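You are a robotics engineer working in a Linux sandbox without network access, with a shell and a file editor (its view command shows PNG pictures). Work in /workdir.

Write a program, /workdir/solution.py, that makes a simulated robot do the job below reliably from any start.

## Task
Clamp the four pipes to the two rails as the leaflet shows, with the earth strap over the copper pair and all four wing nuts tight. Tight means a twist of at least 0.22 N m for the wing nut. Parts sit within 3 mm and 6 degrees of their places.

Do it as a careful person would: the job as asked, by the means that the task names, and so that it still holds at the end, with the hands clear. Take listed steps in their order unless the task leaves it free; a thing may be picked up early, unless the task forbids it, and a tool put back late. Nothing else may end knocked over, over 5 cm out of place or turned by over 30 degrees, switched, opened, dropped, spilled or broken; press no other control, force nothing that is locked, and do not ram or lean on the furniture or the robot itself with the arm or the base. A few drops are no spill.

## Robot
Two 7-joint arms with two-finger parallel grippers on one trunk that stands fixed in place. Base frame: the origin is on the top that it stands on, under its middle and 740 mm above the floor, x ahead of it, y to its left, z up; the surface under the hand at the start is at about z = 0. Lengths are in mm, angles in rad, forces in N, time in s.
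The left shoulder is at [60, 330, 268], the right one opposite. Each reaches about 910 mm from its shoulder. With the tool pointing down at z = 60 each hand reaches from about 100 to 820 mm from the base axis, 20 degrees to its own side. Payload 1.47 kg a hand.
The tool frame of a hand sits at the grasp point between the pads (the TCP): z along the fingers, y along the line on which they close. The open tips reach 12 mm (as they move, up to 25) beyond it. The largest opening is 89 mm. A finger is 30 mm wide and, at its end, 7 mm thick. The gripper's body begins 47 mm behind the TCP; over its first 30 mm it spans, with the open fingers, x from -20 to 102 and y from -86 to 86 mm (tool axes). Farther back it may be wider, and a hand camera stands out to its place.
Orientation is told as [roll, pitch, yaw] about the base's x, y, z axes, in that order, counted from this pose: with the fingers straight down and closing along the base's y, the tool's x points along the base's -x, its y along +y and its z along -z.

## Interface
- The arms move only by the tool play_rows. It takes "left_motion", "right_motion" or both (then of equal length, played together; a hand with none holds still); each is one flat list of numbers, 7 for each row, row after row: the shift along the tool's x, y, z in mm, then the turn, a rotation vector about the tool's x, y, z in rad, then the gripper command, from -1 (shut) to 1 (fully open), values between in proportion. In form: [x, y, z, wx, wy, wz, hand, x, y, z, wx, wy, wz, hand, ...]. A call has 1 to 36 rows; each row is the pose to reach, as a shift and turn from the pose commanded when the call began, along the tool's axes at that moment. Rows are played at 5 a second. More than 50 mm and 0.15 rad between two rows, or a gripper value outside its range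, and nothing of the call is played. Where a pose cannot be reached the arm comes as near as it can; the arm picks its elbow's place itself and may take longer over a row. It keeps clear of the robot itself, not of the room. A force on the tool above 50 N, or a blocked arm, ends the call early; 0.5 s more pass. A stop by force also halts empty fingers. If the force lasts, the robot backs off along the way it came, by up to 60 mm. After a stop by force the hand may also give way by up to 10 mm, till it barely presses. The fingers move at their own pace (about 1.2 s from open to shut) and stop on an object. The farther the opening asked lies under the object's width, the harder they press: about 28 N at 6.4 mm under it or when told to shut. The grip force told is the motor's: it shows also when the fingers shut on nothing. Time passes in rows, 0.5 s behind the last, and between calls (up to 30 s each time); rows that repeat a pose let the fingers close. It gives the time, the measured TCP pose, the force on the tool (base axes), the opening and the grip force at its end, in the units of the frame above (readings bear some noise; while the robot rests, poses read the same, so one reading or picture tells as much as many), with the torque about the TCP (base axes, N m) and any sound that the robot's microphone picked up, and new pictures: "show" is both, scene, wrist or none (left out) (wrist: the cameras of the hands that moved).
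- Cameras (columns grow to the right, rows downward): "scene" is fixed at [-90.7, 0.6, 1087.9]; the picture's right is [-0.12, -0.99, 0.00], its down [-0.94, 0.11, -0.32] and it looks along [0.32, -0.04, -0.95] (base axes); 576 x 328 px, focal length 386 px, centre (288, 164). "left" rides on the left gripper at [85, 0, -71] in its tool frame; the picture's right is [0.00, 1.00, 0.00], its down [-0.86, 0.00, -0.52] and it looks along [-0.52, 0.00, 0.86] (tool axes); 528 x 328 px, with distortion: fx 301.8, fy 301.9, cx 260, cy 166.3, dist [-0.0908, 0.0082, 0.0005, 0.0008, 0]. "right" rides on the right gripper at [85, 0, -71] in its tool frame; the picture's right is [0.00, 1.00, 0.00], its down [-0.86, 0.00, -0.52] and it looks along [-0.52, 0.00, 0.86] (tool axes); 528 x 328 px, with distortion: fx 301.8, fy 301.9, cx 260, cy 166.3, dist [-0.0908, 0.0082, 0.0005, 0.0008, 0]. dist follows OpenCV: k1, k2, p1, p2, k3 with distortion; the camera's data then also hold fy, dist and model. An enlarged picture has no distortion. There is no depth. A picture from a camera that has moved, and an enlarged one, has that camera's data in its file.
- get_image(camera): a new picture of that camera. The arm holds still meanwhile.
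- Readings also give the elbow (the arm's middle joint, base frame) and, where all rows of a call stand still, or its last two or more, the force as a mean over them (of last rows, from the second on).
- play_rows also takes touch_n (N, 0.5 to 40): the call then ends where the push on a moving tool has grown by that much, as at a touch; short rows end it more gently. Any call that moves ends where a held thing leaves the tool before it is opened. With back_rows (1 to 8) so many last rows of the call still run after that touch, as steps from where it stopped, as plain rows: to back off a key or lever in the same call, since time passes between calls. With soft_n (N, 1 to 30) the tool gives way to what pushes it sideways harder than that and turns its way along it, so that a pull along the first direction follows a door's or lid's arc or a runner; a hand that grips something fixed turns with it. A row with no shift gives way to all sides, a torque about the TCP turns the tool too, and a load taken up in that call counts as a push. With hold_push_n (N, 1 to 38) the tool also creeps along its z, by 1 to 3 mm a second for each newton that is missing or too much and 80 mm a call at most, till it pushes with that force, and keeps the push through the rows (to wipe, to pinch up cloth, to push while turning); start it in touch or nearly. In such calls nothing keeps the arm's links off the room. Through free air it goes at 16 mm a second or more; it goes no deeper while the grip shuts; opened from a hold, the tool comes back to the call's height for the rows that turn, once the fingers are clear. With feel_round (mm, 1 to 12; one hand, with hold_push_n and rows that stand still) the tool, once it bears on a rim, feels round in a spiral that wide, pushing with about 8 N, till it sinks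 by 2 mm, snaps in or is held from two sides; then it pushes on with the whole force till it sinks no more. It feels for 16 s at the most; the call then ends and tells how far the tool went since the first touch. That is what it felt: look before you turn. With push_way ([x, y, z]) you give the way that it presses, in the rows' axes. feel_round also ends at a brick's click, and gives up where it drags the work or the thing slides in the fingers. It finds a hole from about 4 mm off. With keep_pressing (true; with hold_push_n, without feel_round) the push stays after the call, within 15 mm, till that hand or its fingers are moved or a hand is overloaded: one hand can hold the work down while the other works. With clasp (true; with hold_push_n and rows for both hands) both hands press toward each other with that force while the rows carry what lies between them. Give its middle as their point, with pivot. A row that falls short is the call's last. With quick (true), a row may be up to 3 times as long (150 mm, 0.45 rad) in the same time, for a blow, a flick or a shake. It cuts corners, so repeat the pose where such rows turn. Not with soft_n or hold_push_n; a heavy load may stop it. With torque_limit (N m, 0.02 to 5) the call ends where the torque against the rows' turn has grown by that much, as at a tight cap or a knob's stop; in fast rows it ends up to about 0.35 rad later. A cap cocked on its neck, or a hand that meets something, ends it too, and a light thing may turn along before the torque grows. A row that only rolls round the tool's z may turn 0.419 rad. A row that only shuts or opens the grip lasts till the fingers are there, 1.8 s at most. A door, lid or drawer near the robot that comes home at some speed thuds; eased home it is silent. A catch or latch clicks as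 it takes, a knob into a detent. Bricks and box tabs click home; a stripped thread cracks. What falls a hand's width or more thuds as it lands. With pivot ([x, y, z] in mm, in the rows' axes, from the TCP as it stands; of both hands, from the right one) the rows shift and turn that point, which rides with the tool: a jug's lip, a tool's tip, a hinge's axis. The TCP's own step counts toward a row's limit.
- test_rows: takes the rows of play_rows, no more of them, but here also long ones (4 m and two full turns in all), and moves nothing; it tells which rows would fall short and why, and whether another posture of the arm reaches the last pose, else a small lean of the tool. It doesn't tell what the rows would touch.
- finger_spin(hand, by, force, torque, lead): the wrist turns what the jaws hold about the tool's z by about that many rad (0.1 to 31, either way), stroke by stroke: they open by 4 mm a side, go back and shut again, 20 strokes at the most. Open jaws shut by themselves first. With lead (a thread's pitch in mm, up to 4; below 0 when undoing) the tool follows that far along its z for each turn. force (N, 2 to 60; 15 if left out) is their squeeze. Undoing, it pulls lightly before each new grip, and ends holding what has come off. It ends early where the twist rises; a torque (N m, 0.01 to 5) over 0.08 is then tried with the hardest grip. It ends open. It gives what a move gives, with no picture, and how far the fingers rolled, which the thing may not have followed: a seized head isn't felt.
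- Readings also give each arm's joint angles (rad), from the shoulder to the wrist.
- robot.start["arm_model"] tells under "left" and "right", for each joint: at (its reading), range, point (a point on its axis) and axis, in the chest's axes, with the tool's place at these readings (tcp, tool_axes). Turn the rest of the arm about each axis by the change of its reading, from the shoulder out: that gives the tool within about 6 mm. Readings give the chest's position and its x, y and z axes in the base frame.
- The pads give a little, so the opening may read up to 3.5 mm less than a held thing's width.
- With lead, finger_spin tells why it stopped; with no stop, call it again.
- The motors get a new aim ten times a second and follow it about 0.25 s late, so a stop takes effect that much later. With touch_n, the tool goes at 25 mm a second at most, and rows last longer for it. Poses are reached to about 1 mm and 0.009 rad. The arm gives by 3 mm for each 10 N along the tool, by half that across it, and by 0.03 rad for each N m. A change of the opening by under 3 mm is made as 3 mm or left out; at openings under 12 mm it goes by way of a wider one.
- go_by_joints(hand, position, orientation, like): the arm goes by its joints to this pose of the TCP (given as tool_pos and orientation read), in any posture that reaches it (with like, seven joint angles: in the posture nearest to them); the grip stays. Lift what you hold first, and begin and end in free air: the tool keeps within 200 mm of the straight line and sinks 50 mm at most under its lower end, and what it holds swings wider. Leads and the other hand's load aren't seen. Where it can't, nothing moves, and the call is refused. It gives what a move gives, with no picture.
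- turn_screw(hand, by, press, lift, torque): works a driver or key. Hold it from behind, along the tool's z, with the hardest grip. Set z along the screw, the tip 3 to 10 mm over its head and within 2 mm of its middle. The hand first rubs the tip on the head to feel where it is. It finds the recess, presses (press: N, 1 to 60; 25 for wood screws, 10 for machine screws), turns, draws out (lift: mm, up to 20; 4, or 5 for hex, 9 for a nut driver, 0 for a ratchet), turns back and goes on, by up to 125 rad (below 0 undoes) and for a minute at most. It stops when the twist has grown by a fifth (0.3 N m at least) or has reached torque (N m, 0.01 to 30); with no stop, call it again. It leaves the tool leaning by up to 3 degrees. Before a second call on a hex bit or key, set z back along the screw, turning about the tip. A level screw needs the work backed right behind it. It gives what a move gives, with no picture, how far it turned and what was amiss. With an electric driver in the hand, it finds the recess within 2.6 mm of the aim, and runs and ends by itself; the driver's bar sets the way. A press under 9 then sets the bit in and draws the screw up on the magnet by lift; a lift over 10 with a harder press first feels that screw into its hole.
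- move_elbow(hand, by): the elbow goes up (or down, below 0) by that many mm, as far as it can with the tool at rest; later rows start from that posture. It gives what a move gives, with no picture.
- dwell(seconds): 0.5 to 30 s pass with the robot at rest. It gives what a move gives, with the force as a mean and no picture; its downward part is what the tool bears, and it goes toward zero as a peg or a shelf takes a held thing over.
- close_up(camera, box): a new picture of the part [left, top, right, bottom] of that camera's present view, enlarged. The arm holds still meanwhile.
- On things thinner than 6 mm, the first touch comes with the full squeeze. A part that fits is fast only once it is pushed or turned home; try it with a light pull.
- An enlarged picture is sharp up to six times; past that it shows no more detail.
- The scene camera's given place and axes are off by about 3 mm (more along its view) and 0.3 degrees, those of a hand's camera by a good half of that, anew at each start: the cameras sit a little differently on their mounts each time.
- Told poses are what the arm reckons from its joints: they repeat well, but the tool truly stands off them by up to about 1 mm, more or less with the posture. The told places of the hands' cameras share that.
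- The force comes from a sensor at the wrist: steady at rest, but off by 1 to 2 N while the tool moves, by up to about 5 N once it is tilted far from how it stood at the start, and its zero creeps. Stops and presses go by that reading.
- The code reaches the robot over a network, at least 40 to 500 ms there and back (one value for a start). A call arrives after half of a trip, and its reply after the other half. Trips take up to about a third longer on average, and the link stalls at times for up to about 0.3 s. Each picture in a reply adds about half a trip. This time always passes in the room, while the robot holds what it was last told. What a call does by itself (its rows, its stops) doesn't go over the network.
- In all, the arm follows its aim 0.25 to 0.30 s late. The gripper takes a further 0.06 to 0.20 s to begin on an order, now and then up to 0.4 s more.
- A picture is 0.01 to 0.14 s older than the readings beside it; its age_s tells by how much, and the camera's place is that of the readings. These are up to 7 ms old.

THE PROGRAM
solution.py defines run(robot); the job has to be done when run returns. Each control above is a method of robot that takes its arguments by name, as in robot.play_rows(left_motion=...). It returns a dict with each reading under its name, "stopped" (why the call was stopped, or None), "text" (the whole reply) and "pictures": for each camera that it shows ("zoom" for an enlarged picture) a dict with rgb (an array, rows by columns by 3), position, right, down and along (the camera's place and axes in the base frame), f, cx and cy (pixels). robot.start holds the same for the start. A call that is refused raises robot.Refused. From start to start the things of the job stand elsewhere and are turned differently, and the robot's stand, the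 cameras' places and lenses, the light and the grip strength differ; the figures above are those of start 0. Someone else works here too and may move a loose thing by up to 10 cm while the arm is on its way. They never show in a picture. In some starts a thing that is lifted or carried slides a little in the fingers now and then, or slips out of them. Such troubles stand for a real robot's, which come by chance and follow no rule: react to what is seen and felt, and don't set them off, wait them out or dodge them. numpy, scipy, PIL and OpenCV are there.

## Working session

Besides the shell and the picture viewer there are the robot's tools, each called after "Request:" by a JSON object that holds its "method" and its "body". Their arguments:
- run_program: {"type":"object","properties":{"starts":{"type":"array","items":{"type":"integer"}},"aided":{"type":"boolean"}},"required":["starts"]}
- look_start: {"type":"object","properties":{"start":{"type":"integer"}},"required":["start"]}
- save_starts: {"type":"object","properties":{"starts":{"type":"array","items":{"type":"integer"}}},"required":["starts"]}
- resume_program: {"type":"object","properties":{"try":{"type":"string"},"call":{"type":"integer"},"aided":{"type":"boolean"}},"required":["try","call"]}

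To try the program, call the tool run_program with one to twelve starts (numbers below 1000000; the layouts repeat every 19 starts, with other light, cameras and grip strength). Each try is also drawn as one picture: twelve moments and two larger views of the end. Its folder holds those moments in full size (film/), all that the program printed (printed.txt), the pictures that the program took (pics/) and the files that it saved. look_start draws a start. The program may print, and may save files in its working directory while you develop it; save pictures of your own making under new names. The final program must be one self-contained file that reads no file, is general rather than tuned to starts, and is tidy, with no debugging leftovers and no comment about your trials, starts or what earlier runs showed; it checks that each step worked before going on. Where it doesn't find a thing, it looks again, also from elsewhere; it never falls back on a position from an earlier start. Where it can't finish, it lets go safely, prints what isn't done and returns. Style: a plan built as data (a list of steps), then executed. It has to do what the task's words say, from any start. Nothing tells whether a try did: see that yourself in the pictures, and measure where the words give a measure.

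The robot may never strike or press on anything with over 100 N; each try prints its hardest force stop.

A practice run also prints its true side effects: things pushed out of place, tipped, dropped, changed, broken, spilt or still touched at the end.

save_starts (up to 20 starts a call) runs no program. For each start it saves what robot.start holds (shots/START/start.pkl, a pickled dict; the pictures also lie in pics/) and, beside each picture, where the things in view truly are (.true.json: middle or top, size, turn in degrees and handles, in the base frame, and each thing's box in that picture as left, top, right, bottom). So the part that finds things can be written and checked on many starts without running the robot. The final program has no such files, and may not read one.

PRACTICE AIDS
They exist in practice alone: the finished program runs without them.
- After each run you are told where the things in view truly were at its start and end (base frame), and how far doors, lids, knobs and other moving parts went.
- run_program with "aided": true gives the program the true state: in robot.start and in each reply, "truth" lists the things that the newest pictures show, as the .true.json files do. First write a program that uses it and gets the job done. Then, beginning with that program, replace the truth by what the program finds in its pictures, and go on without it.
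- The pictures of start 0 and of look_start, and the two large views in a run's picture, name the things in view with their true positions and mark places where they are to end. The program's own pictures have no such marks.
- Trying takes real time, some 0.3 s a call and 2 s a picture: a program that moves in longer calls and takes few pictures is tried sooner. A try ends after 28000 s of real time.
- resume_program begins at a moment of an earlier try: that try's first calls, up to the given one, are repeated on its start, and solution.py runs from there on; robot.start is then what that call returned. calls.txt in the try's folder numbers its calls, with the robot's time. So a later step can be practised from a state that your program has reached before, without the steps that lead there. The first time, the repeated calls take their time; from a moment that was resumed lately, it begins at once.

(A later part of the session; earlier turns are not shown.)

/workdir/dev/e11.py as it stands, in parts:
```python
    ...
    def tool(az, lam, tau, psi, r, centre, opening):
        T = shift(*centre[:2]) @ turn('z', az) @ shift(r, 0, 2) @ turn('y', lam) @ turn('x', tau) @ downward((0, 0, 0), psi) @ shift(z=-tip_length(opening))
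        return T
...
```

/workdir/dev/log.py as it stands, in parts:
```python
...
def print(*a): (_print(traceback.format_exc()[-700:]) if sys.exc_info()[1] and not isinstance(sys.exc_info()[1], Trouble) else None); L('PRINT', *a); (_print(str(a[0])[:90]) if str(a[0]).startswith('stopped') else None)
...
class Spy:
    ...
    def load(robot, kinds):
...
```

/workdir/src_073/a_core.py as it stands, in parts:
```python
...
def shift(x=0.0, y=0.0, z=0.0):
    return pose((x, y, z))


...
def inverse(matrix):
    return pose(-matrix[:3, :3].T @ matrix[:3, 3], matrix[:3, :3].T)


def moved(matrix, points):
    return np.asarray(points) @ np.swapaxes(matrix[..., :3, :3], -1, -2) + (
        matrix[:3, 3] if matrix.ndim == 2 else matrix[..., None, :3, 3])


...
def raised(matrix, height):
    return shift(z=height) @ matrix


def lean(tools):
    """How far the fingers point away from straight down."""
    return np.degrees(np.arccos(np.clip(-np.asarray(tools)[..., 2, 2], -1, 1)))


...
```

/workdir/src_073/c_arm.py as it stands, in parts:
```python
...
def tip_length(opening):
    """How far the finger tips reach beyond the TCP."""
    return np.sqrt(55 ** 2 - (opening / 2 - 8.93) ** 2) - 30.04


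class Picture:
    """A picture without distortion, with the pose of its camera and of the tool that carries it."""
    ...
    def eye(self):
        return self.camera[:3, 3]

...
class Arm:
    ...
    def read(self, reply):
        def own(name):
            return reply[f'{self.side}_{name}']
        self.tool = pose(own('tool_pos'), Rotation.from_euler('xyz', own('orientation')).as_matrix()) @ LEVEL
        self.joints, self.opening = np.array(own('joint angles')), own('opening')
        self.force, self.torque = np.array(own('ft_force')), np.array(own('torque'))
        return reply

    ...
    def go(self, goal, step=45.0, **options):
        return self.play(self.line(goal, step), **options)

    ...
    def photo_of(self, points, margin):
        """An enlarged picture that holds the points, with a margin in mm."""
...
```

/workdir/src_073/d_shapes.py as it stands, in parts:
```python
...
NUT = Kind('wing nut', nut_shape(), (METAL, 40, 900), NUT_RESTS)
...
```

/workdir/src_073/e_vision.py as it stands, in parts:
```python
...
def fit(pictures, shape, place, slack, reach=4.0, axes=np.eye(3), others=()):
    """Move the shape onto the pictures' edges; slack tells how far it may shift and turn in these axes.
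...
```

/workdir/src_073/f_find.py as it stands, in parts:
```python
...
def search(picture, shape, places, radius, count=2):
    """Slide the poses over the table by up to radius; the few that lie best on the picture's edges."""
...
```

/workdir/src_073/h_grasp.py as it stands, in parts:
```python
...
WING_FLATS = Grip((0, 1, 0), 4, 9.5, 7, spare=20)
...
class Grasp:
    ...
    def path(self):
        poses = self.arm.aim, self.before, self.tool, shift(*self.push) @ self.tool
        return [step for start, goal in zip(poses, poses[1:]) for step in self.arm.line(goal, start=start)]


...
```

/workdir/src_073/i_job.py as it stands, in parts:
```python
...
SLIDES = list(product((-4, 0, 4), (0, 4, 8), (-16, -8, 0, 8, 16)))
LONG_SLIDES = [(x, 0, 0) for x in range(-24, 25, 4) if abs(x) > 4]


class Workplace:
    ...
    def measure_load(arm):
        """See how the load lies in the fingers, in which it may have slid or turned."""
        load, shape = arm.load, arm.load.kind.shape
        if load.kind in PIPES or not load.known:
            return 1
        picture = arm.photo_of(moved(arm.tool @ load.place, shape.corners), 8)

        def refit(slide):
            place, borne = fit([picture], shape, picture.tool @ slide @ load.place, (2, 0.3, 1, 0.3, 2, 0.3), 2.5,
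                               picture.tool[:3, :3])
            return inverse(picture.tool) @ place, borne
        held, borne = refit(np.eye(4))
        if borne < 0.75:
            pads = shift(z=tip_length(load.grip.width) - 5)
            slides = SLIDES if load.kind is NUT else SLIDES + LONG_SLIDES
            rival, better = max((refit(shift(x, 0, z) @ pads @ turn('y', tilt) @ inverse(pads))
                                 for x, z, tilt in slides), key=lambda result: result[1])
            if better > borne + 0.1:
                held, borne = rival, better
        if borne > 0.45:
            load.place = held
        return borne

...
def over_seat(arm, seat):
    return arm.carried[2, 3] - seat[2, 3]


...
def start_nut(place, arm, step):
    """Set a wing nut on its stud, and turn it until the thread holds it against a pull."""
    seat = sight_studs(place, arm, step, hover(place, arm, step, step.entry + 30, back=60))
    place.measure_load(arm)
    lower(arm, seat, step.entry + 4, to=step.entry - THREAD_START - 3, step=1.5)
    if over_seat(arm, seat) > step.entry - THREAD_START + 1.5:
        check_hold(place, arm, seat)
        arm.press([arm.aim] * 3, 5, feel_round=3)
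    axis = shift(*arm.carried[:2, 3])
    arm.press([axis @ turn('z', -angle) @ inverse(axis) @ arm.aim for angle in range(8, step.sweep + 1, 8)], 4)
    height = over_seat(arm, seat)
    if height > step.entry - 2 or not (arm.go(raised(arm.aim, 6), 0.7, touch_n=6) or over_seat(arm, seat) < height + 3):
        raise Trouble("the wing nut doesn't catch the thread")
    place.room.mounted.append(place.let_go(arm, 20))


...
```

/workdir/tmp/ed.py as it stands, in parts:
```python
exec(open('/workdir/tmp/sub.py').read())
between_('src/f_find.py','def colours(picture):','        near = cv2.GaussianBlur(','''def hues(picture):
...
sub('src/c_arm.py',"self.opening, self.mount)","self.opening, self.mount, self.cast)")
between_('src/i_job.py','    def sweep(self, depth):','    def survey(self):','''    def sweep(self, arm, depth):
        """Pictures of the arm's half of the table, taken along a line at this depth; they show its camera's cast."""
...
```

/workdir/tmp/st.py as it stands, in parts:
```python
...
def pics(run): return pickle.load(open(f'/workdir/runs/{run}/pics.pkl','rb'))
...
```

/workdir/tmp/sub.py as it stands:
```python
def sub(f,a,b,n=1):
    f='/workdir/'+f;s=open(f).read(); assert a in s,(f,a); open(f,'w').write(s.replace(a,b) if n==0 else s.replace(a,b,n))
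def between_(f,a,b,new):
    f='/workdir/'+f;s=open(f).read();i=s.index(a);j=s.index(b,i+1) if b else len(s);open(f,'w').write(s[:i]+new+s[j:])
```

View /workdir/tmp/a.png

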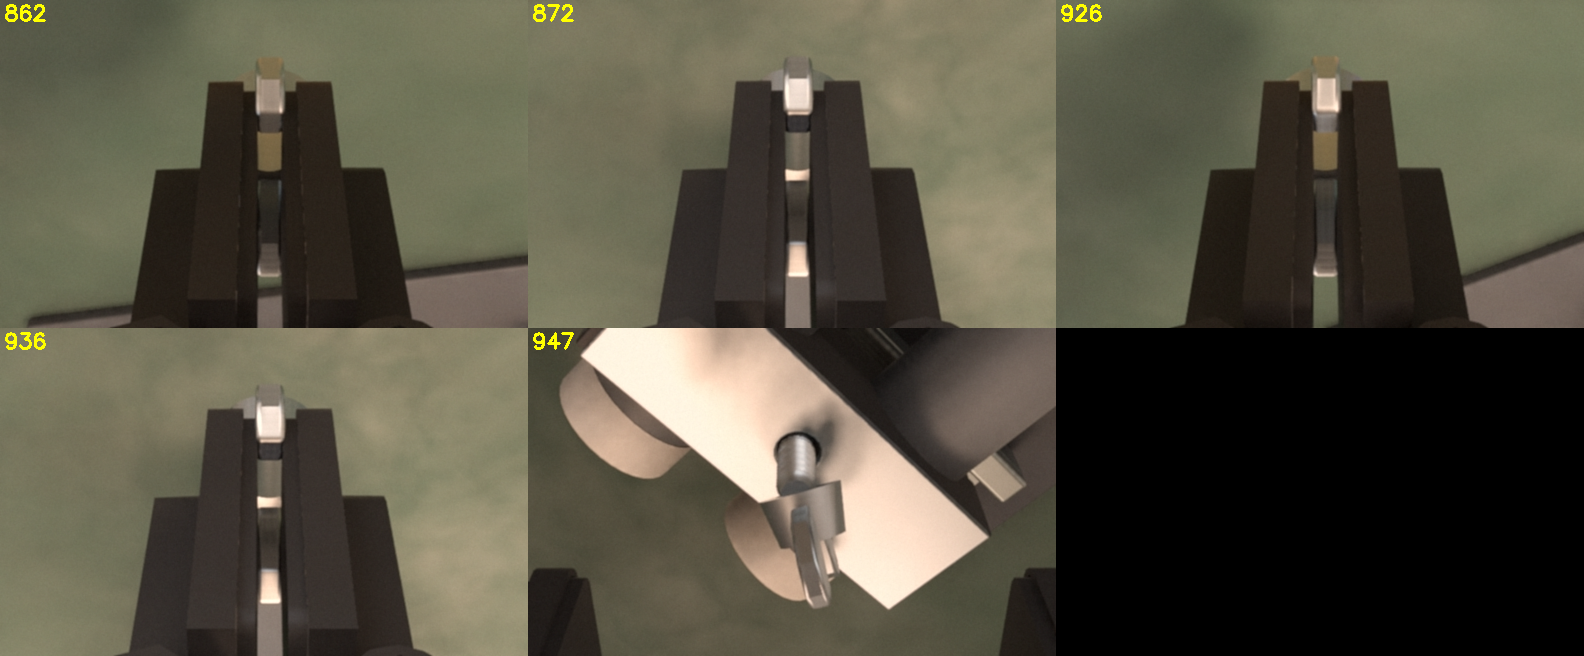

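```bash
cd /workdir; cat > tmp/sl.py <<'E'
import re,glob,numpy as np
rows=[]
for f in sorted(glob.glob('/workdir/runs/0[4-9]*/log.txt')):
    lines=open(f).read().split('\n'); kind=None
    for i,l in enumerate(lines):
        m=re.search(r'PICK (\w+ \w+) (\w+) w ([\d.]+)',l)
        if m: kind=(m[1],m[3]); first=True
        m=re.search(r'\|(\d+)\]   load \[([^\]]*)\] borne ([\d.]+)(.*)',l)
        if m and kind:
            v=np.array([float(x) for x in m[2].split()])
            if np.linalg.norm(v[:3])>1.8 and kind[0]=='wing nut' and kind[1]=='4':
                nxt=next((x for x in lines[i+1:] if 'PRINT' in x or 'SET DOWN' in x),'')
                low=next((x for x in lines[i+1:i+12] if 'lowered' in x),'')
                print(f.split('/')[-2],m[1],kind,'first' if first else 'later',v,m[3],m[4][5:],'|',low[low.find('over'):low.find('over')+22],'|',nxt[-45:])
            first=False
E
python3 tmp/sl.py
```

```text
050_start14 833 ('wing nut', '4') later [ 1.3  0.1 -3.6 -0.  -0.2  0. ] 0.80   | over 6.6 (from 17.5) [ | 9] PRINT done: wing nut on the near large top
053_start0 639 ('wing nut', '4') first [23.  -0.1 -0.5  0.   0.4 -0. ] 0.75   | over 5.0 (from 17.1) [ | ll top: the wing nut doesn't catch the thread
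053_start1 755 ('wing nut', '4') first [-22.6  -0.   -0.5   0.   -0.9  -0.1] 0.78   | over 6.1 (from 17.1) [ | 73] PRINT done: wing nut on the far small top
053_start1 767 ('wing nut', '4') later [22.   0.3 -0.4 -0.  -0.5 -0. ] 0.76   | over 6.1 (from 17.1) [ | 73] PRINT done: wing nut on the far small top
053_start10 819 ('wing nut', '4') later [ 1.7 -0.1 -3.7  0.  -0.5 -0.1] 0.74   | over 11.0 (from 17.5)  | 7] PRINT done: wing nut on the near large top
053_start15 668 ('wing nut', '4') first [23.6  0.  -0.2 -0.   1.  -0.1] 0.78   |  | l top: the right hand doesn't get to the seat
053_start15 864 ('wing nut', '4') first [23.6  0.  -0.1 -0.   0.8 -0.1] 0.76   |  | e top: the right hand doesn't get to the seat
059_start47 799 ('wing nut', '4') later [-4.2 -0.1  0.9  0.  17.6 -0. ] 0.73   | over 18.3 (from 17.1)  | ll top: the wing nut doesn't catch the thread
062_start115 616 ('wing nut', '4') later [-2.   0.  -0.8 -0.   1.3  0. ] 0.61   | over 15.7 (from 17.1)  | 4] PRINT done: wing nut on the near small top
062_start115 830 ('wing nut', '4') first [22.8 -0.1 -0.2 -0.   0.5 -0. ] 0.78   |  | ge top: the left hand doesn't get to the seat
062_start115 964 ('wing nut', '4') first [-0.3  0.1 -4.1 -0.   0.2 -0. ] 0.84   |  |  top: the wing nut slipped out of the fingers
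062_start115 1083 ('wing nut', '4') later [-0.7 -0.  -4.1  0.   0.6 -0. ] 0.74   | over 6.9 (from 17.5) [ | 89] PRINT done: wing nut on the far large top
062_start116 822 ('wing nut', '4') first [-3.5 -0.2 -4.   0.  -0.6  0. ] 0.76   | over 9.1 (from 17.5) [ | ge top: the wing nut doesn't catch the thread
063_start127 583 ('wing nut', '4') later [-21.4   0.3   0.3  -0.   -0.1   0. ] 0.65   | over 5.1 (from 17.1) [ | ll top: the wing nut doesn't catch the thread
063_start130 559 ('wing nut', '4') later [ 2.9 -0.  -3.9 -0.  -0.8  0.1] 0.74   |  | 4] PRINT done: wing nut on the near small top
064_start140 686 ('wing nut', '4') first [15.2 -0.  -0.5 -0.   0.5 -0.1] 0.74   | over 5.6 (from 17.5) [ | ge top: the wing nut doesn't catch the thread
064_start140 697 ('wing nut', '4') later [ 7.5  0.1  0.1 -0.   0.8 -0.1] 0.80   | over 5.6 (from 17.5) [ | ge top: the wing nut doesn't catch the thread
066_start142 628 ('wing nut', '4') later [-1.2  0.1 -3.8  0.   0.4  0. ] 0.74   | over 11.6 (from 17.1)  | 6] PRINT done: wing nut on the near small top
067_start145 593 ('wing nut', '4') later [-1.9  0.1 -7.5 -0.  -8.4  0.1] 0.78   | over 10.0 (from 17.1)  | 1] PRINT done: wing nut on the near small top
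067_start152 680 ('wing nut', '4') later [ 0.9 -0.  -3.7 -0.  -0.3  0. ] 0.78   |  | 85] PRINT done: wing nut on the far small top
073_start152 499 ('wing nut', '4') later [ 1.6  0.1 -0.9 -0.  -0.3  0. ] 0.81   | over 10.2 (from 17.1)  | 7] PRINT done: wing nut on the near small top
073_start195 872 ('wing nut', '4') later [ 3.6 -0.1 -4.2  0.   0.5 -0. ] 0.81   | over 8.9 (from 17.5) [ | ge top: the wing nut doesn't catch the thread
073_start195 936 ('wing nut', '4') later [ 3.6 -0.1 -4.2  0.   0.7 -0. ] 0.79   | over 8.7 (from 17.5) [ | 2] PRINT done: wing nut on the near large top
```

```bash
cd /workdir; cat > tmp/pt.py <<'E'
import re,glob,numpy as np,collections
out=[];C=collections.Counter()
def z(l): return float(re.search(r"\} \[([^\]]*)\]",l)[1].split()[2])
def F(l): return float(re.search(r"F \[([^\]]*)\]",l)[1].split()[2])
for f in sorted(glob.glob('/workdir/runs/0[5-9]*/log.txt')):
    lines=open(f).read().split('\n')
    for i,l in enumerate(lines):
        if "{'hold_push_n': 4}" in l and "'touch_n': 6" in lines[i+1]:
            low=next(x for x in lines[i::-1] if 'lowered' in x); m=re.search(r'over ([-\d.]+) \(from ([\d.]+)',low)
            lz=next(x for x in lines[i::-1] if "'touch_n': 4" in x)
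            over=float(m[1])-float(m[2])+4
            nxt=next((x for x in lines[i+1:] if 'PRINT' in x),'')
            nut=next((x for x in lines[i+1:] if '  nut [' in x or 'PICK' in x),'')
            touch='touch' in lines[i+1].split('q7')[1]
            ok='done' in nxt
            out.append((touch,ok,over,over+z(l)-z(lz),z(lines[i+1])-z(l),F(lines[i+1]),f.split('/')[-2],lines[i][:12],nut[nut.find('nut ['):][:40]))
for t in (True,False):
  for ok in (True,False):
    a=np.array([o[2:6] for o in out if o[0]==t and o[1]==ok])
    if len(a):
        print('touch',t,'ok',ok,len(a)); print(np.quantile(a,[0,.02,.1,.5,.9,.98,1],axis=0).round(1).T)
for o in out:
    if not o[0]: print(o[1],np.round(o[2:6],1),*o[6:])
E
python3 tmp/pt.py
```

```text
touch True ok True 258
[[-7.7 -7.5 -6.8 -5.7 -2.3 -0.3  2.6]
 [-8.5 -8.1 -7.4 -6.3 -5.  -3.9 -3.3]
 [-0.1  0.   0.   0.   0.   0.1  2.2]
 [-2.5 -1.8 -1.   0.   0.9  1.6  3.2]]
touch False ok True 2
[[-6.1 -6.1 -6.  -5.4 -4.9 -4.8 -4.8]
 [-6.4 -6.4 -6.2 -5.5 -4.9 -4.7 -4.7]
 [ 0.   0.1  0.3  1.4  2.6  2.8  2.9]
 [-5.  -4.9 -4.6 -2.8 -1.1 -0.8 -0.7]]
touch False ok False 7
[[ -8.1  -8.1  -8.   -4.8  -4.5  -4.4  -4.4]
 [-18.4 -18.  -16.4  -4.9  -4.5  -4.3  -4.3]
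 [  3.1   3.1   3.2   3.7   4.1   4.3   4.4]
 [ -1.   -1.   -1.   -0.7   0.1   0.4   0.5]]
False [ -8.1 -18.4   3.9  -0.2] 053_start0 [990|654]    t
False [-4.4 -4.3  4.4  0.5] 062_start116 [1299|836]   t
False [ -8.  -11.2   3.7  -0.2] 063_start127 [792|586]    t
False [ -7.9 -15.    3.4  -1. ] 064_start140 [1096|700]   t
True [-6.1 -6.4  0.  -5. ] 067_start151 [1406|754]   nut [-0.  -0.5  6.5  0.   0.  29.9] 0.47
False [-4.6 -4.9  3.8 -0.7] 073_start195 [1508|875]   t
False [-4.6 -4.8  3.1 -1. ] 073_start195 [1528|890]   t
False [-4.8 -4.7  3.3 -1. ] 073_start195 [1548|905]   t
True [-4.8 -4.7  2.9 -0.7] 073_start195 [1596|939]   
```

```bash
cd /workdir; cat > tmp/sl2.py <<'E'
import pickle,cv2,numpy as np,os
cases=[('050_start14',833),('053_start10',819),('062_start115',964),('062_start115',1083),('062_start116',822),('063_start130',559),('066_start142',628),('067_start145',593),('067_start152',680),('059_start47',799),('062_start115',616),('073_start152',499)]
ims=[]
for run,n in cases:
    f=f'/workdir/runs/{run}/pics.pkl'
    if not os.path.exists(f): print('no',run); continue
    ps=[p for p in pickle.load(open(f,'rb')) if p.get('tag')=='load' and p['load'][0]=='wing nut']
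    i=[p['n'] for p in ps].index(n)
    for p in (ps[i-1],ps[i]):
        im=cv2.resize(p['pic']['rgb'][:,:,:3],(528,328))[:,164:364,::-1].copy(); cv2.putText(im,run[:3]+'/'+run[9:]+' '+str(p['n']),(2,16),0,0.55,(0,255,255),2); ims.append(im)
while len(ims)%8: ims.append(ims[0]*0)
cv2.imwrite('/workdir/tmp/a.png',np.vstack([np.hstack(ims[i:i+8]) for i in range(0,len(ims),8)]))
E
python3 tmp/sl2.py
```

```text
Traceback (most recent call last):
  File "/workdir/tmp/sl2.py", line 7, in <module>
    ps=[p for p in pickle.load(open(f,'rb')) if p.get('tag')=='load' and p['load'][0]=='wing nut']
                                                                         ~~~~~~~~~^^^
TypeError: 'NoneType' object is not subscriptable
```

View /workdir/tmp/a.png

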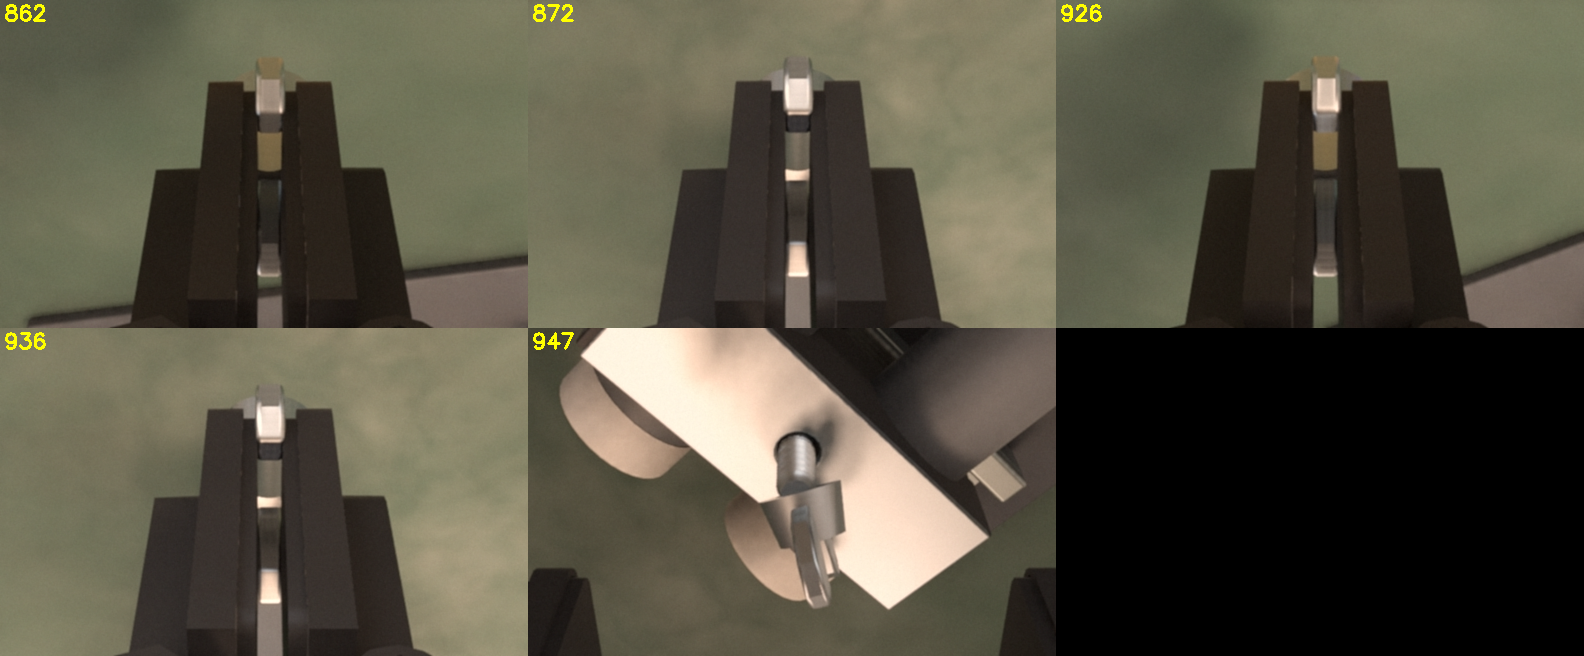

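```bash
cd /workdir; sed -i "s/p.get('tag')=='load' and p\['load'\]\[0\]/p.get('tag')=='load' and p['load'] and p['load'][0]/" tmp/sl2.py; python3 tmp/sl2.py
```

```text
(no output)
```

View /workdir/tmp/a.png

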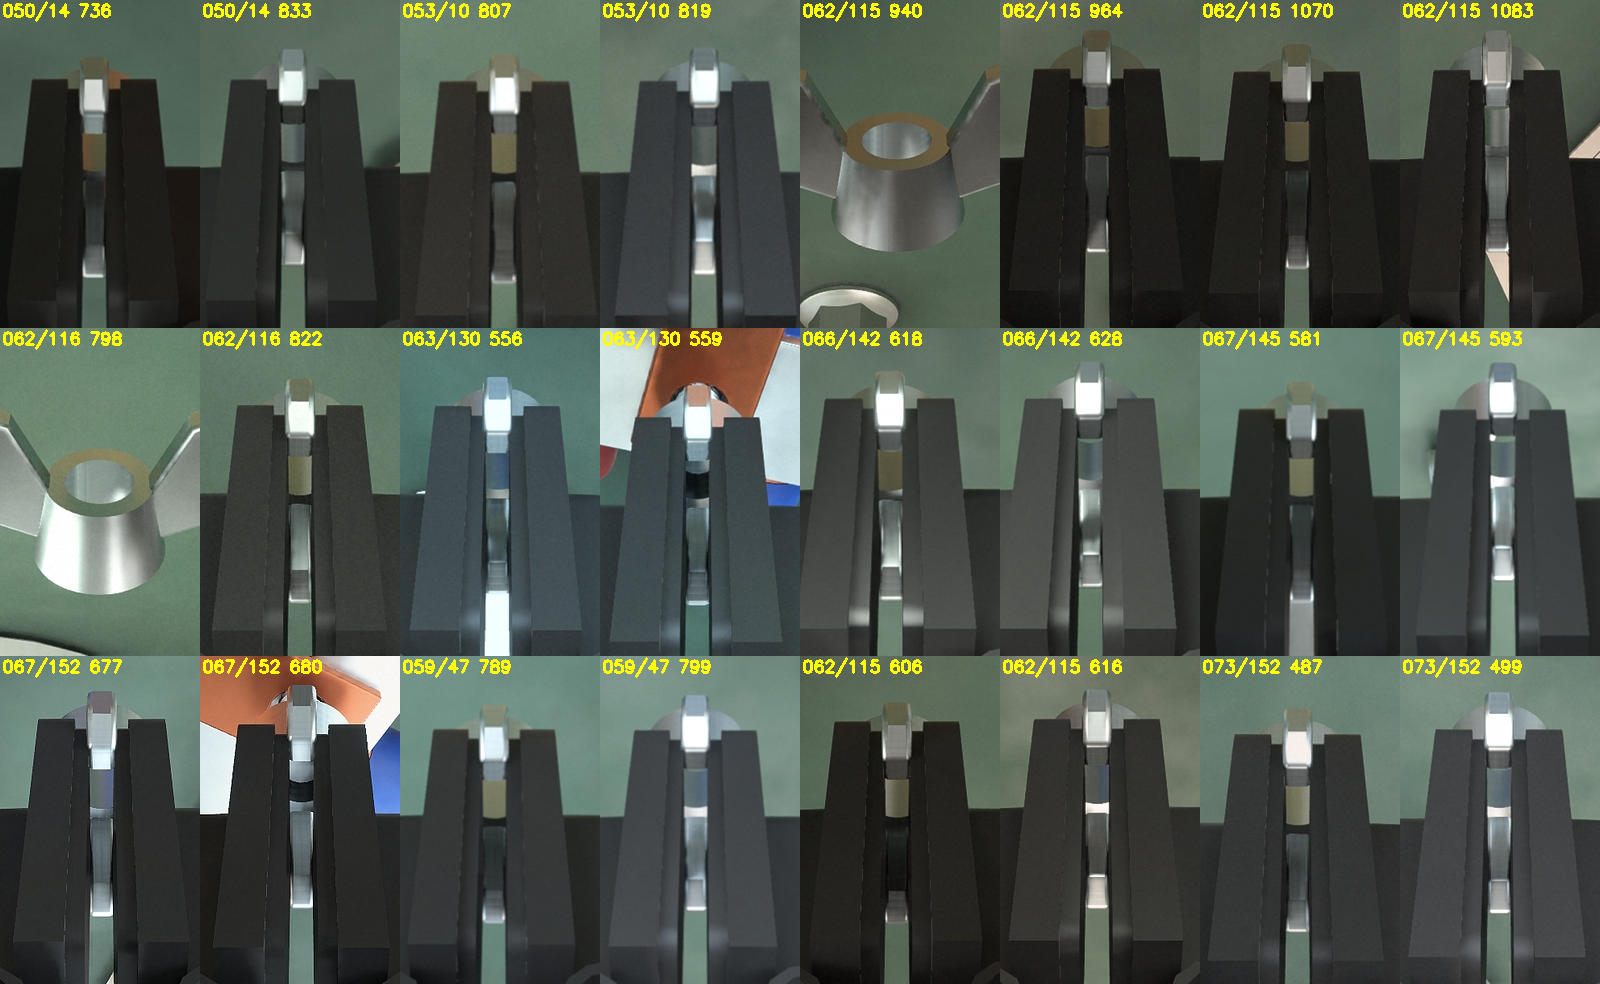

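```bash
cd /workdir; cat > tmp/sl3.py <<'E'
import re,glob,numpy as np
n=0
for f in sorted(glob.glob('/workdir/runs/0[5-9]*/log.txt')):
    lines=open(f).read().split('\n'); kind=None
    for i,l in enumerate(lines):
        m=re.search(r'PICK (\w+ \w+) (\w+) w ([\d.]+).* l(\d+)',l)
        if m: kind=(m[1],m[3],m[4]); first=True
        m=re.search(r'\|(\d+)\]   load \[([^\]]*)\] borne ([\d.]+)(.*)',l)
        if m and kind:
            v=np.array([float(x) for x in m[2].split()]); n+=1
            if (np.linalg.norm(v[:3])>1.8 or np.linalg.norm(v[3:])>3) and not (kind[0]=='wing nut' and kind[1]=='4'):
                nxt=next((x for x in lines[i+1:] if 'PRINT' in x or 'SET DOWN' in x),'')
                print(f.split('/')[-2].replace('_start','/'),m[1],*kind,'1st' if first else 'lat',v,m[3],'|','done' if 'done' in nxt else 'down' if 'DOWN' in nxt else nxt[-25:])
            first=False
print(n)
E
python3 tmp/sl3.py | cut -c1-130 | tail -70
```

```text
053/10 424 small top 30.0 0 lat [ 0.   0.1 -2.9  0.   0.1  0. ] 0.94 | done
053/15 120 large saddle 30.0 10 1st [ 2.2 -0.2  0.1 -0.1 -0.5  0.2] 0.97 | lipped out of the fingers
053/15 135 large saddle 30.0 10 1st [ 1.9 -0.1 -0.1 -0.1 -0.4  0. ] 0.96 | done
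053/15 217 wing nut 39 0 1st [-0.4  0.   1.8 -0.3  0.3 -0.2] 0.83 | down
053/15 466 small top 76.0 10 lat [-0.  -0.4 -2.5 -1.   0.2 -0.2] 0.94 | done
053/6 71 small saddle 30.0 0 1st [ 1.6  0.3 -0.8  0.  -0.8  0. ] 0.97 | done
053/6 116 small saddle 30.0 0 1st [ 1.7  0.3 -0.8 -0.  -1.2  0.1] 0.99 | done
053/6 147 large saddle 30.0 0 1st [ 1.8  0.4 -1.  -0.  -1.   0. ] 0.96 | done
057/2 539 wing nut 39 0 1st [ 0.2 -0.8 -1.8 -0.9  0.1  0.1] 0.95 | g nut [ 56.6   5.4 143.7]
057/5 204 large saddle 30.0 0 lat [ 1.9 -0.1 -0.4 -0.  -0.3 -0. ] 0.94 | done
057/5 208 large saddle 30.0 0 lat [-0.1  0.  -3.2 -0.   1.3  0. ] 0.93 | done
057/5 481 earth strap 22 20 lat [ 1.1 -0.  -2.3  0.  -0.9 -0.2] 0.74 | done
057/7 337 small top 30.0 0 lat [-0.2 -0.  -3.2  0.  -0.2  0. ] 0.90 | done
058/41 82 small saddle 30.0 0 lat [-0.4  0.  -2.9 -0.   0.2 -0. ] 0.98 | done
058/41 374 wing nut 39 10 1st [-0.1 -0.3 -0.1 -3.2 -0.1 -0. ] 0.93 | down
058/43 491 small top 30.0 0 1st [ 1.3  1.1 -0.6 -0.1 -0.9 -0.1] 0.74 | down
058/43 529 small top 30.0 0 lat [-0.1 -0.  -2.9 -0.  -0.  -0.1] 0.84 | done
059/41 523 small top 30.0 20 1st [ 5.   0.2 -2.   0.1 -5.7 -0.3] 0.72 | down
059/47 82 small saddle 30.0 0 lat [ 0.3  0.  -3.9  0.  -0.2  0. ] 0.99 | done
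059/47 282 large saddle 30.0 20 lat [ 0.2  0.  -1.9 -0.1 -0.3  0.1] 0.92 | done
061/19 294 small saddle 30.0 0 1st [-0.8 -0.3 -4.4  0.1  0.2 -0. ] 0.51 | RIGHTED small saddle 0 14
062/115 75 small saddle 30.0 0 1st [-0.8  0.5 -2.1 -0.1  0.2 -0.1] 0.98 | done
062/115 148 large saddle 30.0 0 1st [ 2.  -0.4  0.3  0.2 -0.8 -0.1] 0.99 | done
062/115 471 large top 30.0 0 lat [-0.3  0.1 -4.3 -0.1  0.3  0.3] 0.71 | done
062/115 509 large top 30.0 0 lat [-0.1  0.  -2.  -0.  -0.   0. ] 0.97 | done
062/115 682 wing nut 39 10 1st [ 0.  -0.6 -0.1 -3.2  0.1  0. ] 0.95 | down
062/119 194 large saddle 30.0 0 lat [-0.  -0.  -2.   0.  -0.1  0. ] 0.98 | done
062/120 579 large top 30.0 0 lat [-4.5  0.1  0.6 -0.   0.9  0. ] 0.91 | done
062/122 79 small saddle 30.0 0 lat [-0.4  0.  -3.   0.1  0.3 -0. ] 0.99 | done
062/122 357 large top 30.0 0 lat [-0.9  0.2 -2.  -0.   2.   0.1] 0.76 | done
062/122 376 large top 30.0 0 1st [-0.8 -0.2 -1.6  0.   1.1  0.2] 0.89 | done
063/130 290 wing nut 39 10 1st [-0.  -0.4 -1.8 -0.4  0.2  0.1] 0.92 | down
063/132 202 large saddle 30.0 20 lat [-0.   0.1 -4.1 -0.1  0.7  0. ] 0.95 | done
063/132 346 small top 30.0 0 lat [-1.3  0.2 -2.4 -0.   2.4 -0. ] 0.82 | done
063/132 418 large top 30.0 0 lat [-0.7  0.1 -1.8 -0.   1.3  0. ] 0.79 | done
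063/132 471 earth strap 22 0 lat [ 0.1  0.  -2.2 -0.  -0.   0.1] 0.91 | done
064/133 68 small saddle 30.0 0 1st [-2.   0.7 -1.1 -0.1  0.4  0.2] 0.94 | done
064/133 102 small saddle 30.0 10 1st [ 1.2 -0.7 -1.4  0.1 -0.6  0.1] 1.00 | done
064/133 118 small saddle 30.0 10 lat [ 0.4  0.  -4.5  0.1 -0.8 -0. ] 0.90 | done
064/133 378 small top 30.0 20 1st [-2.4 -0.8  0.4 -0.1 -0.6  0. ] 0.88 | down
064/133 415 small top 30.0 0 1st [-1.7  0.6 -1.  -0.1  0.5  0.1] 0.93 | done
064/135 616 small top 30.0 0 lat [ 0.3 -0.1 -4.2 -0.   0.   0. ] 0.93 | done
066/142 541 large top 30.0 0 lat [ 0.7  0.  -2.8  0.  -1.2 -0.1] 0.78 | done
067/144 534 earth strap 22 20 lat [-1.9  0.  -1.5 -0.   0.9  0.2] 0.82 | done
067/145 90 small saddle 30.0 0 lat [-0.6 -0.  -2.3  0.   0.  -0.1] 0.87 | done
067/145 147 large saddle 30.0 10 lat [-0.5 -0.1 -5.8  0.   1.3 -0.1] 0.93 | done
067/147 83 small saddle 30.0 0 lat [ 0.4 -0.  -4.6 -0.  -0.1  0. ] 0.99 | done
067/147 538 small top 30.0 0 lat [ 0.2  0.  -3.9  0.  -0.  -0.1] 0.97 | done
067/149 73 small saddle 30.0 10 1st [-2.2  0.3 -0.6  0.1  0.6  0.2] 0.99 | done
067/149 107 small saddle 30.0 10 1st [ 2.  -0.3 -0.4  0.  -0.6  0.2] 0.99 | done
067/149 179 large saddle 30.0 20 lat [-0.2 -0.1 -2.7  0.1 -0.1 -0.1] 0.98 | done
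067/150 102 small saddle 30.0 0 lat [ 0.7  0.  -3.1  0.  -0.6  0.1] 0.97 | done
067/150 402 large top 30.0 0 lat [-1.2  0.1 -2.  -0.1  1.9  0.2] 0.88 | done
067/152 336 small top 30.0 0 lat [ 0.1  0.1 -5.9 -0.1  0.2  0.1] 0.96 | done
067/152 788 wing nut 39 10 1st [ 0.2  2.8  5.  15.4 -0.  -0. ] 0.46 | down
073/147 83 small saddle 30.0 0 lat [-0.7  0.  -3.8 -0.   0.5 -0.1] 1.00 | done
073/147 104 small saddle 30.0 10 1st [ 1.4  0.2 -3.9 -0.1 -0.4  0. ] 0.99 | done
073/147 395 small top 30.0 0 lat [ 0.3  0.  -3.   0.  -0.2  0. ] 0.94 | done
073/147 399 small top 30.0 0 lat [-0.7 -0.  -3.2 -0.   0.8  0. ] 0.95 | done
073/152 81 small saddle 30.0 0 lat [ 0.1  0.  -1.8 -0.  -0.1 -0. ] 0.99 | done
073/152 145 large saddle 30.0 10 lat [-0.6 -0.1 -3.6  0.1  0.8 -0.1] 0.96 | done
073/152 376 large top 30.0 0 lat [-0.6 -0.  -2.6  0.   1.5 -0. ] 0.91 | done
073/152 409 large top 30.0 0 lat [ 0.9  0.  -3.   0.  -0.7  0. ] 0.79 | done
073/195 182 large saddle 30.0 10 lat [-0.3 -0.1 -2.5 -0.   0.1 -0. ] 0.96 | done
073/195 555 earth strap 22 10 lat [ 0.6 -0.1 -2.5  0.  -0.1  0.1] 0.71 | done
073/231 816 wing nut 39 10 1st [-0.1 -0.7 -1.  -3.2  0.1  0. ] 0.95 | down
073/232 784 wing nut 39 0 1st [ 0.1 -2.2 -2.2 -7.6  0.   0. ] 0.49 | down
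073/234 189 large saddle 30.0 0 1st [-1.5 -0.1 -1.1 -0.   0.9 -0.3] 0.92 | done
073/234 313 wing nut 39 45 1st [-0.2 -1.1  1.5 -2.   0.1 -0. ] 0.80 | down
3003
```

```bash
cd /workdir/tmp; cat > ml.py <<'E'
"""collect the nut's load pictures -> ml.pkl"""
import re,glob,pickle,os,numpy as np
def z(l): return float(re.search(r"\} \[([^\]]*)\]",l)[1].split()[2])
out=[]
for f in sorted(glob.glob('/workdir/runs/0[5-9]*/log.txt')):
    pf=f.replace('log.txt','pics.pkl')
    if not os.path.exists(pf): continue
    try: ps={p['n']:p for p in pickle.load(open(pf,'rb')) if p.get('tag')=='load' and p['load']}
    except Exception as e: continue
    lines=open(f).read().split('\n'); seq=None
    for i,l in enumerate(lines):
        m=re.search(r'PICK (\w+ \w+) (\w+) w ([\d.]+)',l)
        if m: seq=[] if m[1]=='wing nut' and m[3]=='4' else None
        m=re.search(r'\|(\d+)\]   load \[',l)
        if m and seq is not None and int(m[1]) in ps: seq.append(ps[int(m[1])])
        if seq and "{'hold_push_n': 4}" in l and "'touch_n': 6" in lines[i+1]:
            low=next(x for x in lines[i::-1] if 'lowered' in x); m=re.search(r'over ([-\d.]+) \(from ([\d.]+)',low)
            k=max(j for j in range(i) if 'lowered' in lines[j]); lz=lines[k-1]
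            if 'touch_n' not in lz: continue
            nlow=int(re.search(r'\|(\d+)\]',low)[1])
            over=float(m[1])-float(m[2])+4+z(l)-z(lz)
            caught=abs(z(lines[i+1])-z(l))<2.5
            out.append(dict(run=f.split('/')[-2],seq=list(seq),over=over,caught=caught,nlow=nlow)); seq=None
pickle.dump(out,open('ml.pkl','wb')); print(len(out))
E
python3 ml.py; cat > ml2.py <<'E'
from st import *
import pickle
from multiprocessing import Pool
D=pickle.load(open('ml.pkl','rb'))
def est(p,held,slack,drops,first):
    pic=Picture(p['pic'],p['opening'],p['mount'])
    def refit(d):
        place,b=fit([pic],NUT.shape,raised(pic.tool@held,-d),slack,2.5,pic.tool[:3,:3]); return inverse(pic.tool)@place,b
    h,b=refit(0)
    if b<0.75:
        r,bb=max((refit(d) for d in drops),key=lambda r:r[1])
        if bb>b+0.1: h,b=r,bb
    return (h if b>0.45 else held),b
VAR={'a':((2,.3,1,.3,2,.3),(2,.3,1,.3,2,.3)),'b':((1,.3,1,.3,1,.3),(.3,.2,2,.3,.5,.3)),'c':((.5,.3,1,.3,.5,.3),(.1,.1,2,.1,.1,.1)),'d':((.3,.3,2,.3,.3,.3),(.3,.3,2,.3,.3,.3)),'e':((.1,.1,2,.1,.1,.1),(.1,.1,2,.1,.1,.1))}
def job(d):
    seq=[p for p in d['seq'] if p['n']<d['nlow']]; last=seq[-1]; pic=Picture(last['pic'],last['opening'],last['mount']); old=inverse(pic.tool)@last['place']
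    res={'old':(d['over'],*old[:2,3],lean(old)-180)}
    for k,(s1,s2) in VAR.items():
        h=seq[0]['load'][1]
        for i,p in enumerate(seq): h,b=est(p,h,s2 if i else s1,(2,4,6,8),i==0)
        res[k]=(d['over']-(h[2,3]-old[2,3]),*h[:2,3],lean(h)-180)
    return res
with Pool(8) as P_: R=P_.map(job,D)
pickle.dump(R,open('ml2.pkl','wb'))
ok=np.array([d['caught'] for d in D])
np.set_printoptions(precision=2)
for k in R[0]:
    a=np.array([r[k] for r in R]); print(k,'over',np.quantile(a[ok,0],[0,.02,.16,.5,.84,.98,1]),'sd',a[ok,0].std().round(2),'x',np.quantile(a[ok,1],[0,.02,.16,.5,.84,.98,1]))
for d,r in zip(D,R):
    if not d['caught'] or abs(r['old'][0]-r['d'][0])>1.2: print(d['run'],d['nlow'],d['caught'],*[np.round(r[k][:2],1) for k in r])
E
nproc; time python3 ml2.py
```

```text
265
2
old over [-8.5  -8.1  -7.2  -6.3  -5.23 -3.93 -3.3 ] sd 0.97 x [-2.4  -1.5  -0.73 -0.16  0.33  0.96  1.66]
a over [-8.5  -8.1  -7.2  -6.3  -5.23 -3.93 -3.3 ] sd 0.98 x [-2.   -1.5  -0.73 -0.17  0.33  0.96  1.66]
b over [-9.34 -7.95 -7.06 -6.27 -5.34 -4.48 -3.  ] sd 0.87 x [-1.3  -0.95 -0.61 -0.25  0.12  0.6   0.82]
c over [-8.51 -7.89 -6.98 -6.22 -5.24 -4.22 -3.09] sd 0.88 x [-1.15 -0.84 -0.54 -0.24  0.06  0.48  0.61]
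d over [-8.83 -7.99 -6.95 -6.15 -5.2  -4.21 -3.11] sd 0.91 x [-1.08 -0.79 -0.49 -0.19  0.14  0.46  0.56]
e over [-8.84 -8.01 -6.9  -6.09 -5.12 -4.21 -2.93] sd 0.94 x [-1.01 -0.75 -0.47 -0.18  0.16  0.44  0.58]
050_start14 835 True [-7.3 -1.9] [-6.1 -0.8] [-5.8 -0.6] [-5.8 -0.7] [-5.9 -0.7] [-5.8 -0.7]
053_start0 653 False [-18.4 -22.7] [-18.7   0. ] [-18.5   0.1] [-18.1   0.2] [-17.9   0.3] [-17.9   0.3]
053_start10 821 True [-8.3 -1.7] [-8.3 -1.8] [-6.2 -0.1] [-6.1 -0.1] [-6. -0.] [-6. -0.]
062_start115 618 True [-3.3  1.2] [-3.3  1.2] [-5.4 -0.9] [-5.2 -0.9] [-4.9 -0.8] [-5.2 -0.9]
062_start116 835 False [-4.3 -4.6] [0.1 0. ] [-0.  -0.3] [-0.1 -0.3] [-0.1 -0.3] [-0.1 -0.4]
062_start117 654 True [-6.5 -1.3] [-6.5 -1.3] [-6.  -0.8] [-5.3 -0.3] [-4.8  0. ] [-4.6  0.1]
062_start117 828 True [-7.6 -1.5] [-7.6 -1.5] [-6.7 -1.2] [-6.2 -0.8] [-6.  -0.5] [-5.8 -0.4]
062_start120 832 True [-7.  -1.2] [-7.  -1.2] [-6.6 -0.9] [-6.1 -0.6] [-5.7 -0.4] [-5.6 -0.4]
062_start120 1123 True [-8.2 -0.8] [-8.2 -0.8] [-7.6 -0.4] [-7.2 -0.2] [-7.  0.] [-6.9  0. ]
062_start122 881 True [-4.5  1.4] [-4.5  1.4] [-6.2 -0. ] [-6.3 -0. ] [-6.   0.1] [-6.2  0. ]
063_start127 585 False [-11.2 -20.6] [-11.7   0.7] [-11.7   0.7] [-11.7   0.7] [-11.8   0.6] [-11.7   0.7]
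064_start133 598 True [-4.2  1.4] [-4.2  1.4] [-5.2  0.5] [-5.6  0.2] [-5.6  0.2] [-5.7  0.1]
064_start140 699 False [-15.  -22.9] [-14.7  -0.3] [-14.7  -0.2] [-14.6  -0.2] [-14.5  -0.2] [-14.5  -0.1]
066_start142 630 True [-7.1 -1.8] [-7.1 -1.9] [-5.3 -0.5] [-5.3 -0.5] [-5.2 -0.5] [-5.3 -0.5]
067_start145 595 True [-6.1 -2.4] [-4.4 -1.9] [-3.  -0.6] [-3.1 -0.6] [-3.1 -0.7] [-2.9 -0.6]
067_start150 488 True [-6.3 -0.6] [-6.3 -0.6] [-5.7 -0.3] [-5.3 -0. ] [-5.   0.2] [-5.   0.2]
067_start150 596 True [-6.6 -0.7] [-6.6 -0.7] [-6.1 -0.4] [-5.6 -0.1] [-5.4  0.1] [-5.3  0.1]
067_start150 706 True [-6.7 -1.1] [-6.7 -1.1] [-6.2 -0.6] [-5.7 -0.2] [-5.4  0.1] [-5.4  0.1]
067_start150 815 True [-8.  -1.1] [-8.  -1.1] [-7.3 -0.6] [-6.7 -0.1] [-6.4  0.2] [-8.   0.3]
073_start195 874 False [-4.9 -3.8] [-0.8 -0. ] [-1.1 -0.4] [-1.  -0.4] [-1.1 -0.4] [-1.  -0.4]
073_start195 938 False [-4.7 -3.7] [-0.6 -0. ] [-0.7 -0.1] [-0.7 -0.1] [-0.7 -0.1] [-0.7 -0.1]
073_start235 586 True [-4.1  1.7] [-4.1  1.7] [-6.2  0.1] [-6.   0.1] [-5.9  0.2] [-6.1  0.2]
real	0m48.879s
user	1m34.695s
sys	0m0.566s
```

```bash
cd /workdir; python3 - <<'E'
exec(open('/workdir/tmp/sub.py').read())
f='src/i_job.py'
sub(f,"""LONG_SLIDES = [(x, 0, 0) for x in range(-24, 25, 4) if abs(x) > 4]
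""","""LONG_SLIDES = [(x, 0, 0) for x in range(-24, 25, 4) if abs(x) > 4]
SAGS = [(0, z, 0) for z in (2, 4, 6, 8)]
""")
between_(f,"""        picture = arm.photo_of(moved(arm.tool @ load.place, shape.corners), 8)

        def refit(slide):""","""            rival, better = max((refit(shift(x, 0, z)""","""        picture = arm.photo_of(moved(arm.tool @ load.place, shape.corners), 8)
        slack, slides = (2, 0.3, 1, 0.3, 2, 0.3), SLIDES if load.kind is NUT else SLIDES + LONG_SLIDES
        if load.grip is WING_FLATS:  # too little of it shows to tell a slide along the line of sight
            slack, slides = (0.6, 0.3, 1.5, 0.3, 0.6, 0.3), SAGS

        def refit(slide):
            place, borne = fit([picture], shape, picture.tool @ slide @ load.place, slack, 2.5, picture.tool[:3, :3])
            return inverse(picture.tool) @ place, borne
        held, borne = refit(np.eye(4))
        if borne < 0.75:
            pads = shift(z=tip_length(load.grip.width) - 5)
""")
sub(f,"""    if height > step.entry - 2 or not (arm.go(raised(arm.aim, 6), 0.7, touch_n=6) or over_seat(arm, seat) < height + 3):
""","""    arm.go(raised(arm.aim, 10), 0.8, touch_n=8)
    if height > step.entry - 2 or over_seat(arm, seat) > height + 4:
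""")
E
sed -n '/def measure_load/,/return borne/p;/^def start_nut/,/^def find_nut/p' src/i_job.py; tmp/mk.sh log; cat tmp/rep.py
```

```text
    def measure_load(arm):
        """See how the load lies in the fingers, in which it may have slid or turned."""
        load, shape = arm.load, arm.load.kind.shape
        if load.kind in PIPES or not load.known:
            return 1
        picture = arm.photo_of(moved(arm.tool @ load.place, shape.corners), 8)
        slack, slides = (2, 0.3, 1, 0.3, 2, 0.3), SLIDES if load.kind is NUT else SLIDES + LONG_SLIDES
        if load.grip is WING_FLATS:  # too little of it shows to tell a slide along the line of sight
            slack, slides = (0.6, 0.3, 1.5, 0.3, 0.6, 0.3), SAGS

        def refit(slide):
            place, borne = fit([picture], shape, picture.tool @ slide @ load.place, slack, 2.5, picture.tool[:3, :3])
            return inverse(picture.tool) @ place, borne
        held, borne = refit(np.eye(4))
        if borne < 0.75:
            pads = shift(z=tip_length(load.grip.width) - 5)
            rival, better = max((refit(shift(x, 0, z) @ pads @ turn('y', tilt) @ inverse(pads))
                                 for x, z, tilt in slides), key=lambda result: result[1])
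            if better > borne + 0.1:
                held, borne = rival, better
        if borne > 0.45:
            load.place = held
        return borne
def start_nut(place, arm, step):
    """Set a wing nut on its stud, and turn it until the thread holds it against a pull."""
    seat = sight_studs(place, arm, step, hover(place, arm, step, step.entry + 30, back=60))
    place.measure_load(arm)
    lower(arm, seat, step.entry + 4, to=step.entry - THREAD_START - 3, step=1.5)
    if over_seat(arm, seat) > step.entry - THREAD_START + 1.5:
        check_hold(place, arm, seat)
        arm.press([arm.aim] * 3, 5, feel_round=3)
    axis = shift(*arm.carried[:2, 3])
    arm.press([axis @ turn('z', -angle) @ inverse(axis) @ arm.aim for angle in range(8, step.sweep + 1, 8)], 4)
    height = over_seat(arm, seat)
    arm.go(raised(arm.aim, 10), 0.8, touch_n=8)
    if height > step.entry - 2 or over_seat(arm, seat) > height + 4:
        raise Trouble("the wing nut doesn't catch the thread")
    place.room.mounted.append(place.let_go(arm, 20))


def find_nut(place, arm, nut, seat):
2674 solution.py
import sys,glob,re,collections
for d in sorted(glob.glob(f'/workdir/runs/{sys.argv[1]}_*')):
    try: t=open(d+'/log.txt').read().split('\n')
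    except: print(d,'no log');continue
    done=sum('PRINT done' in l for l in t)
    print('==',d.split('/')[-1],'done',done,t[-2][:40],'picks',sum('PICK' in l for l in t),'noway',sum('NO WAY' in l for l in t),'search',sum('SEARCH' in l for l in t),'feel',sum('feel_round' in l for l in t))
    c=collections.OrderedDict()
    for l in t:
        if 'PRINT' in l and 'PRINT done' not in l and 'PRINT not done' not in l:
            k,m=l.split(' PRINT ',1); c.setdefault(m[:120],[]).append(k)
    for m,k in c.items(): print('  ',k[0],m,f'x{len(k)}' if len(k)>1 else '')
```

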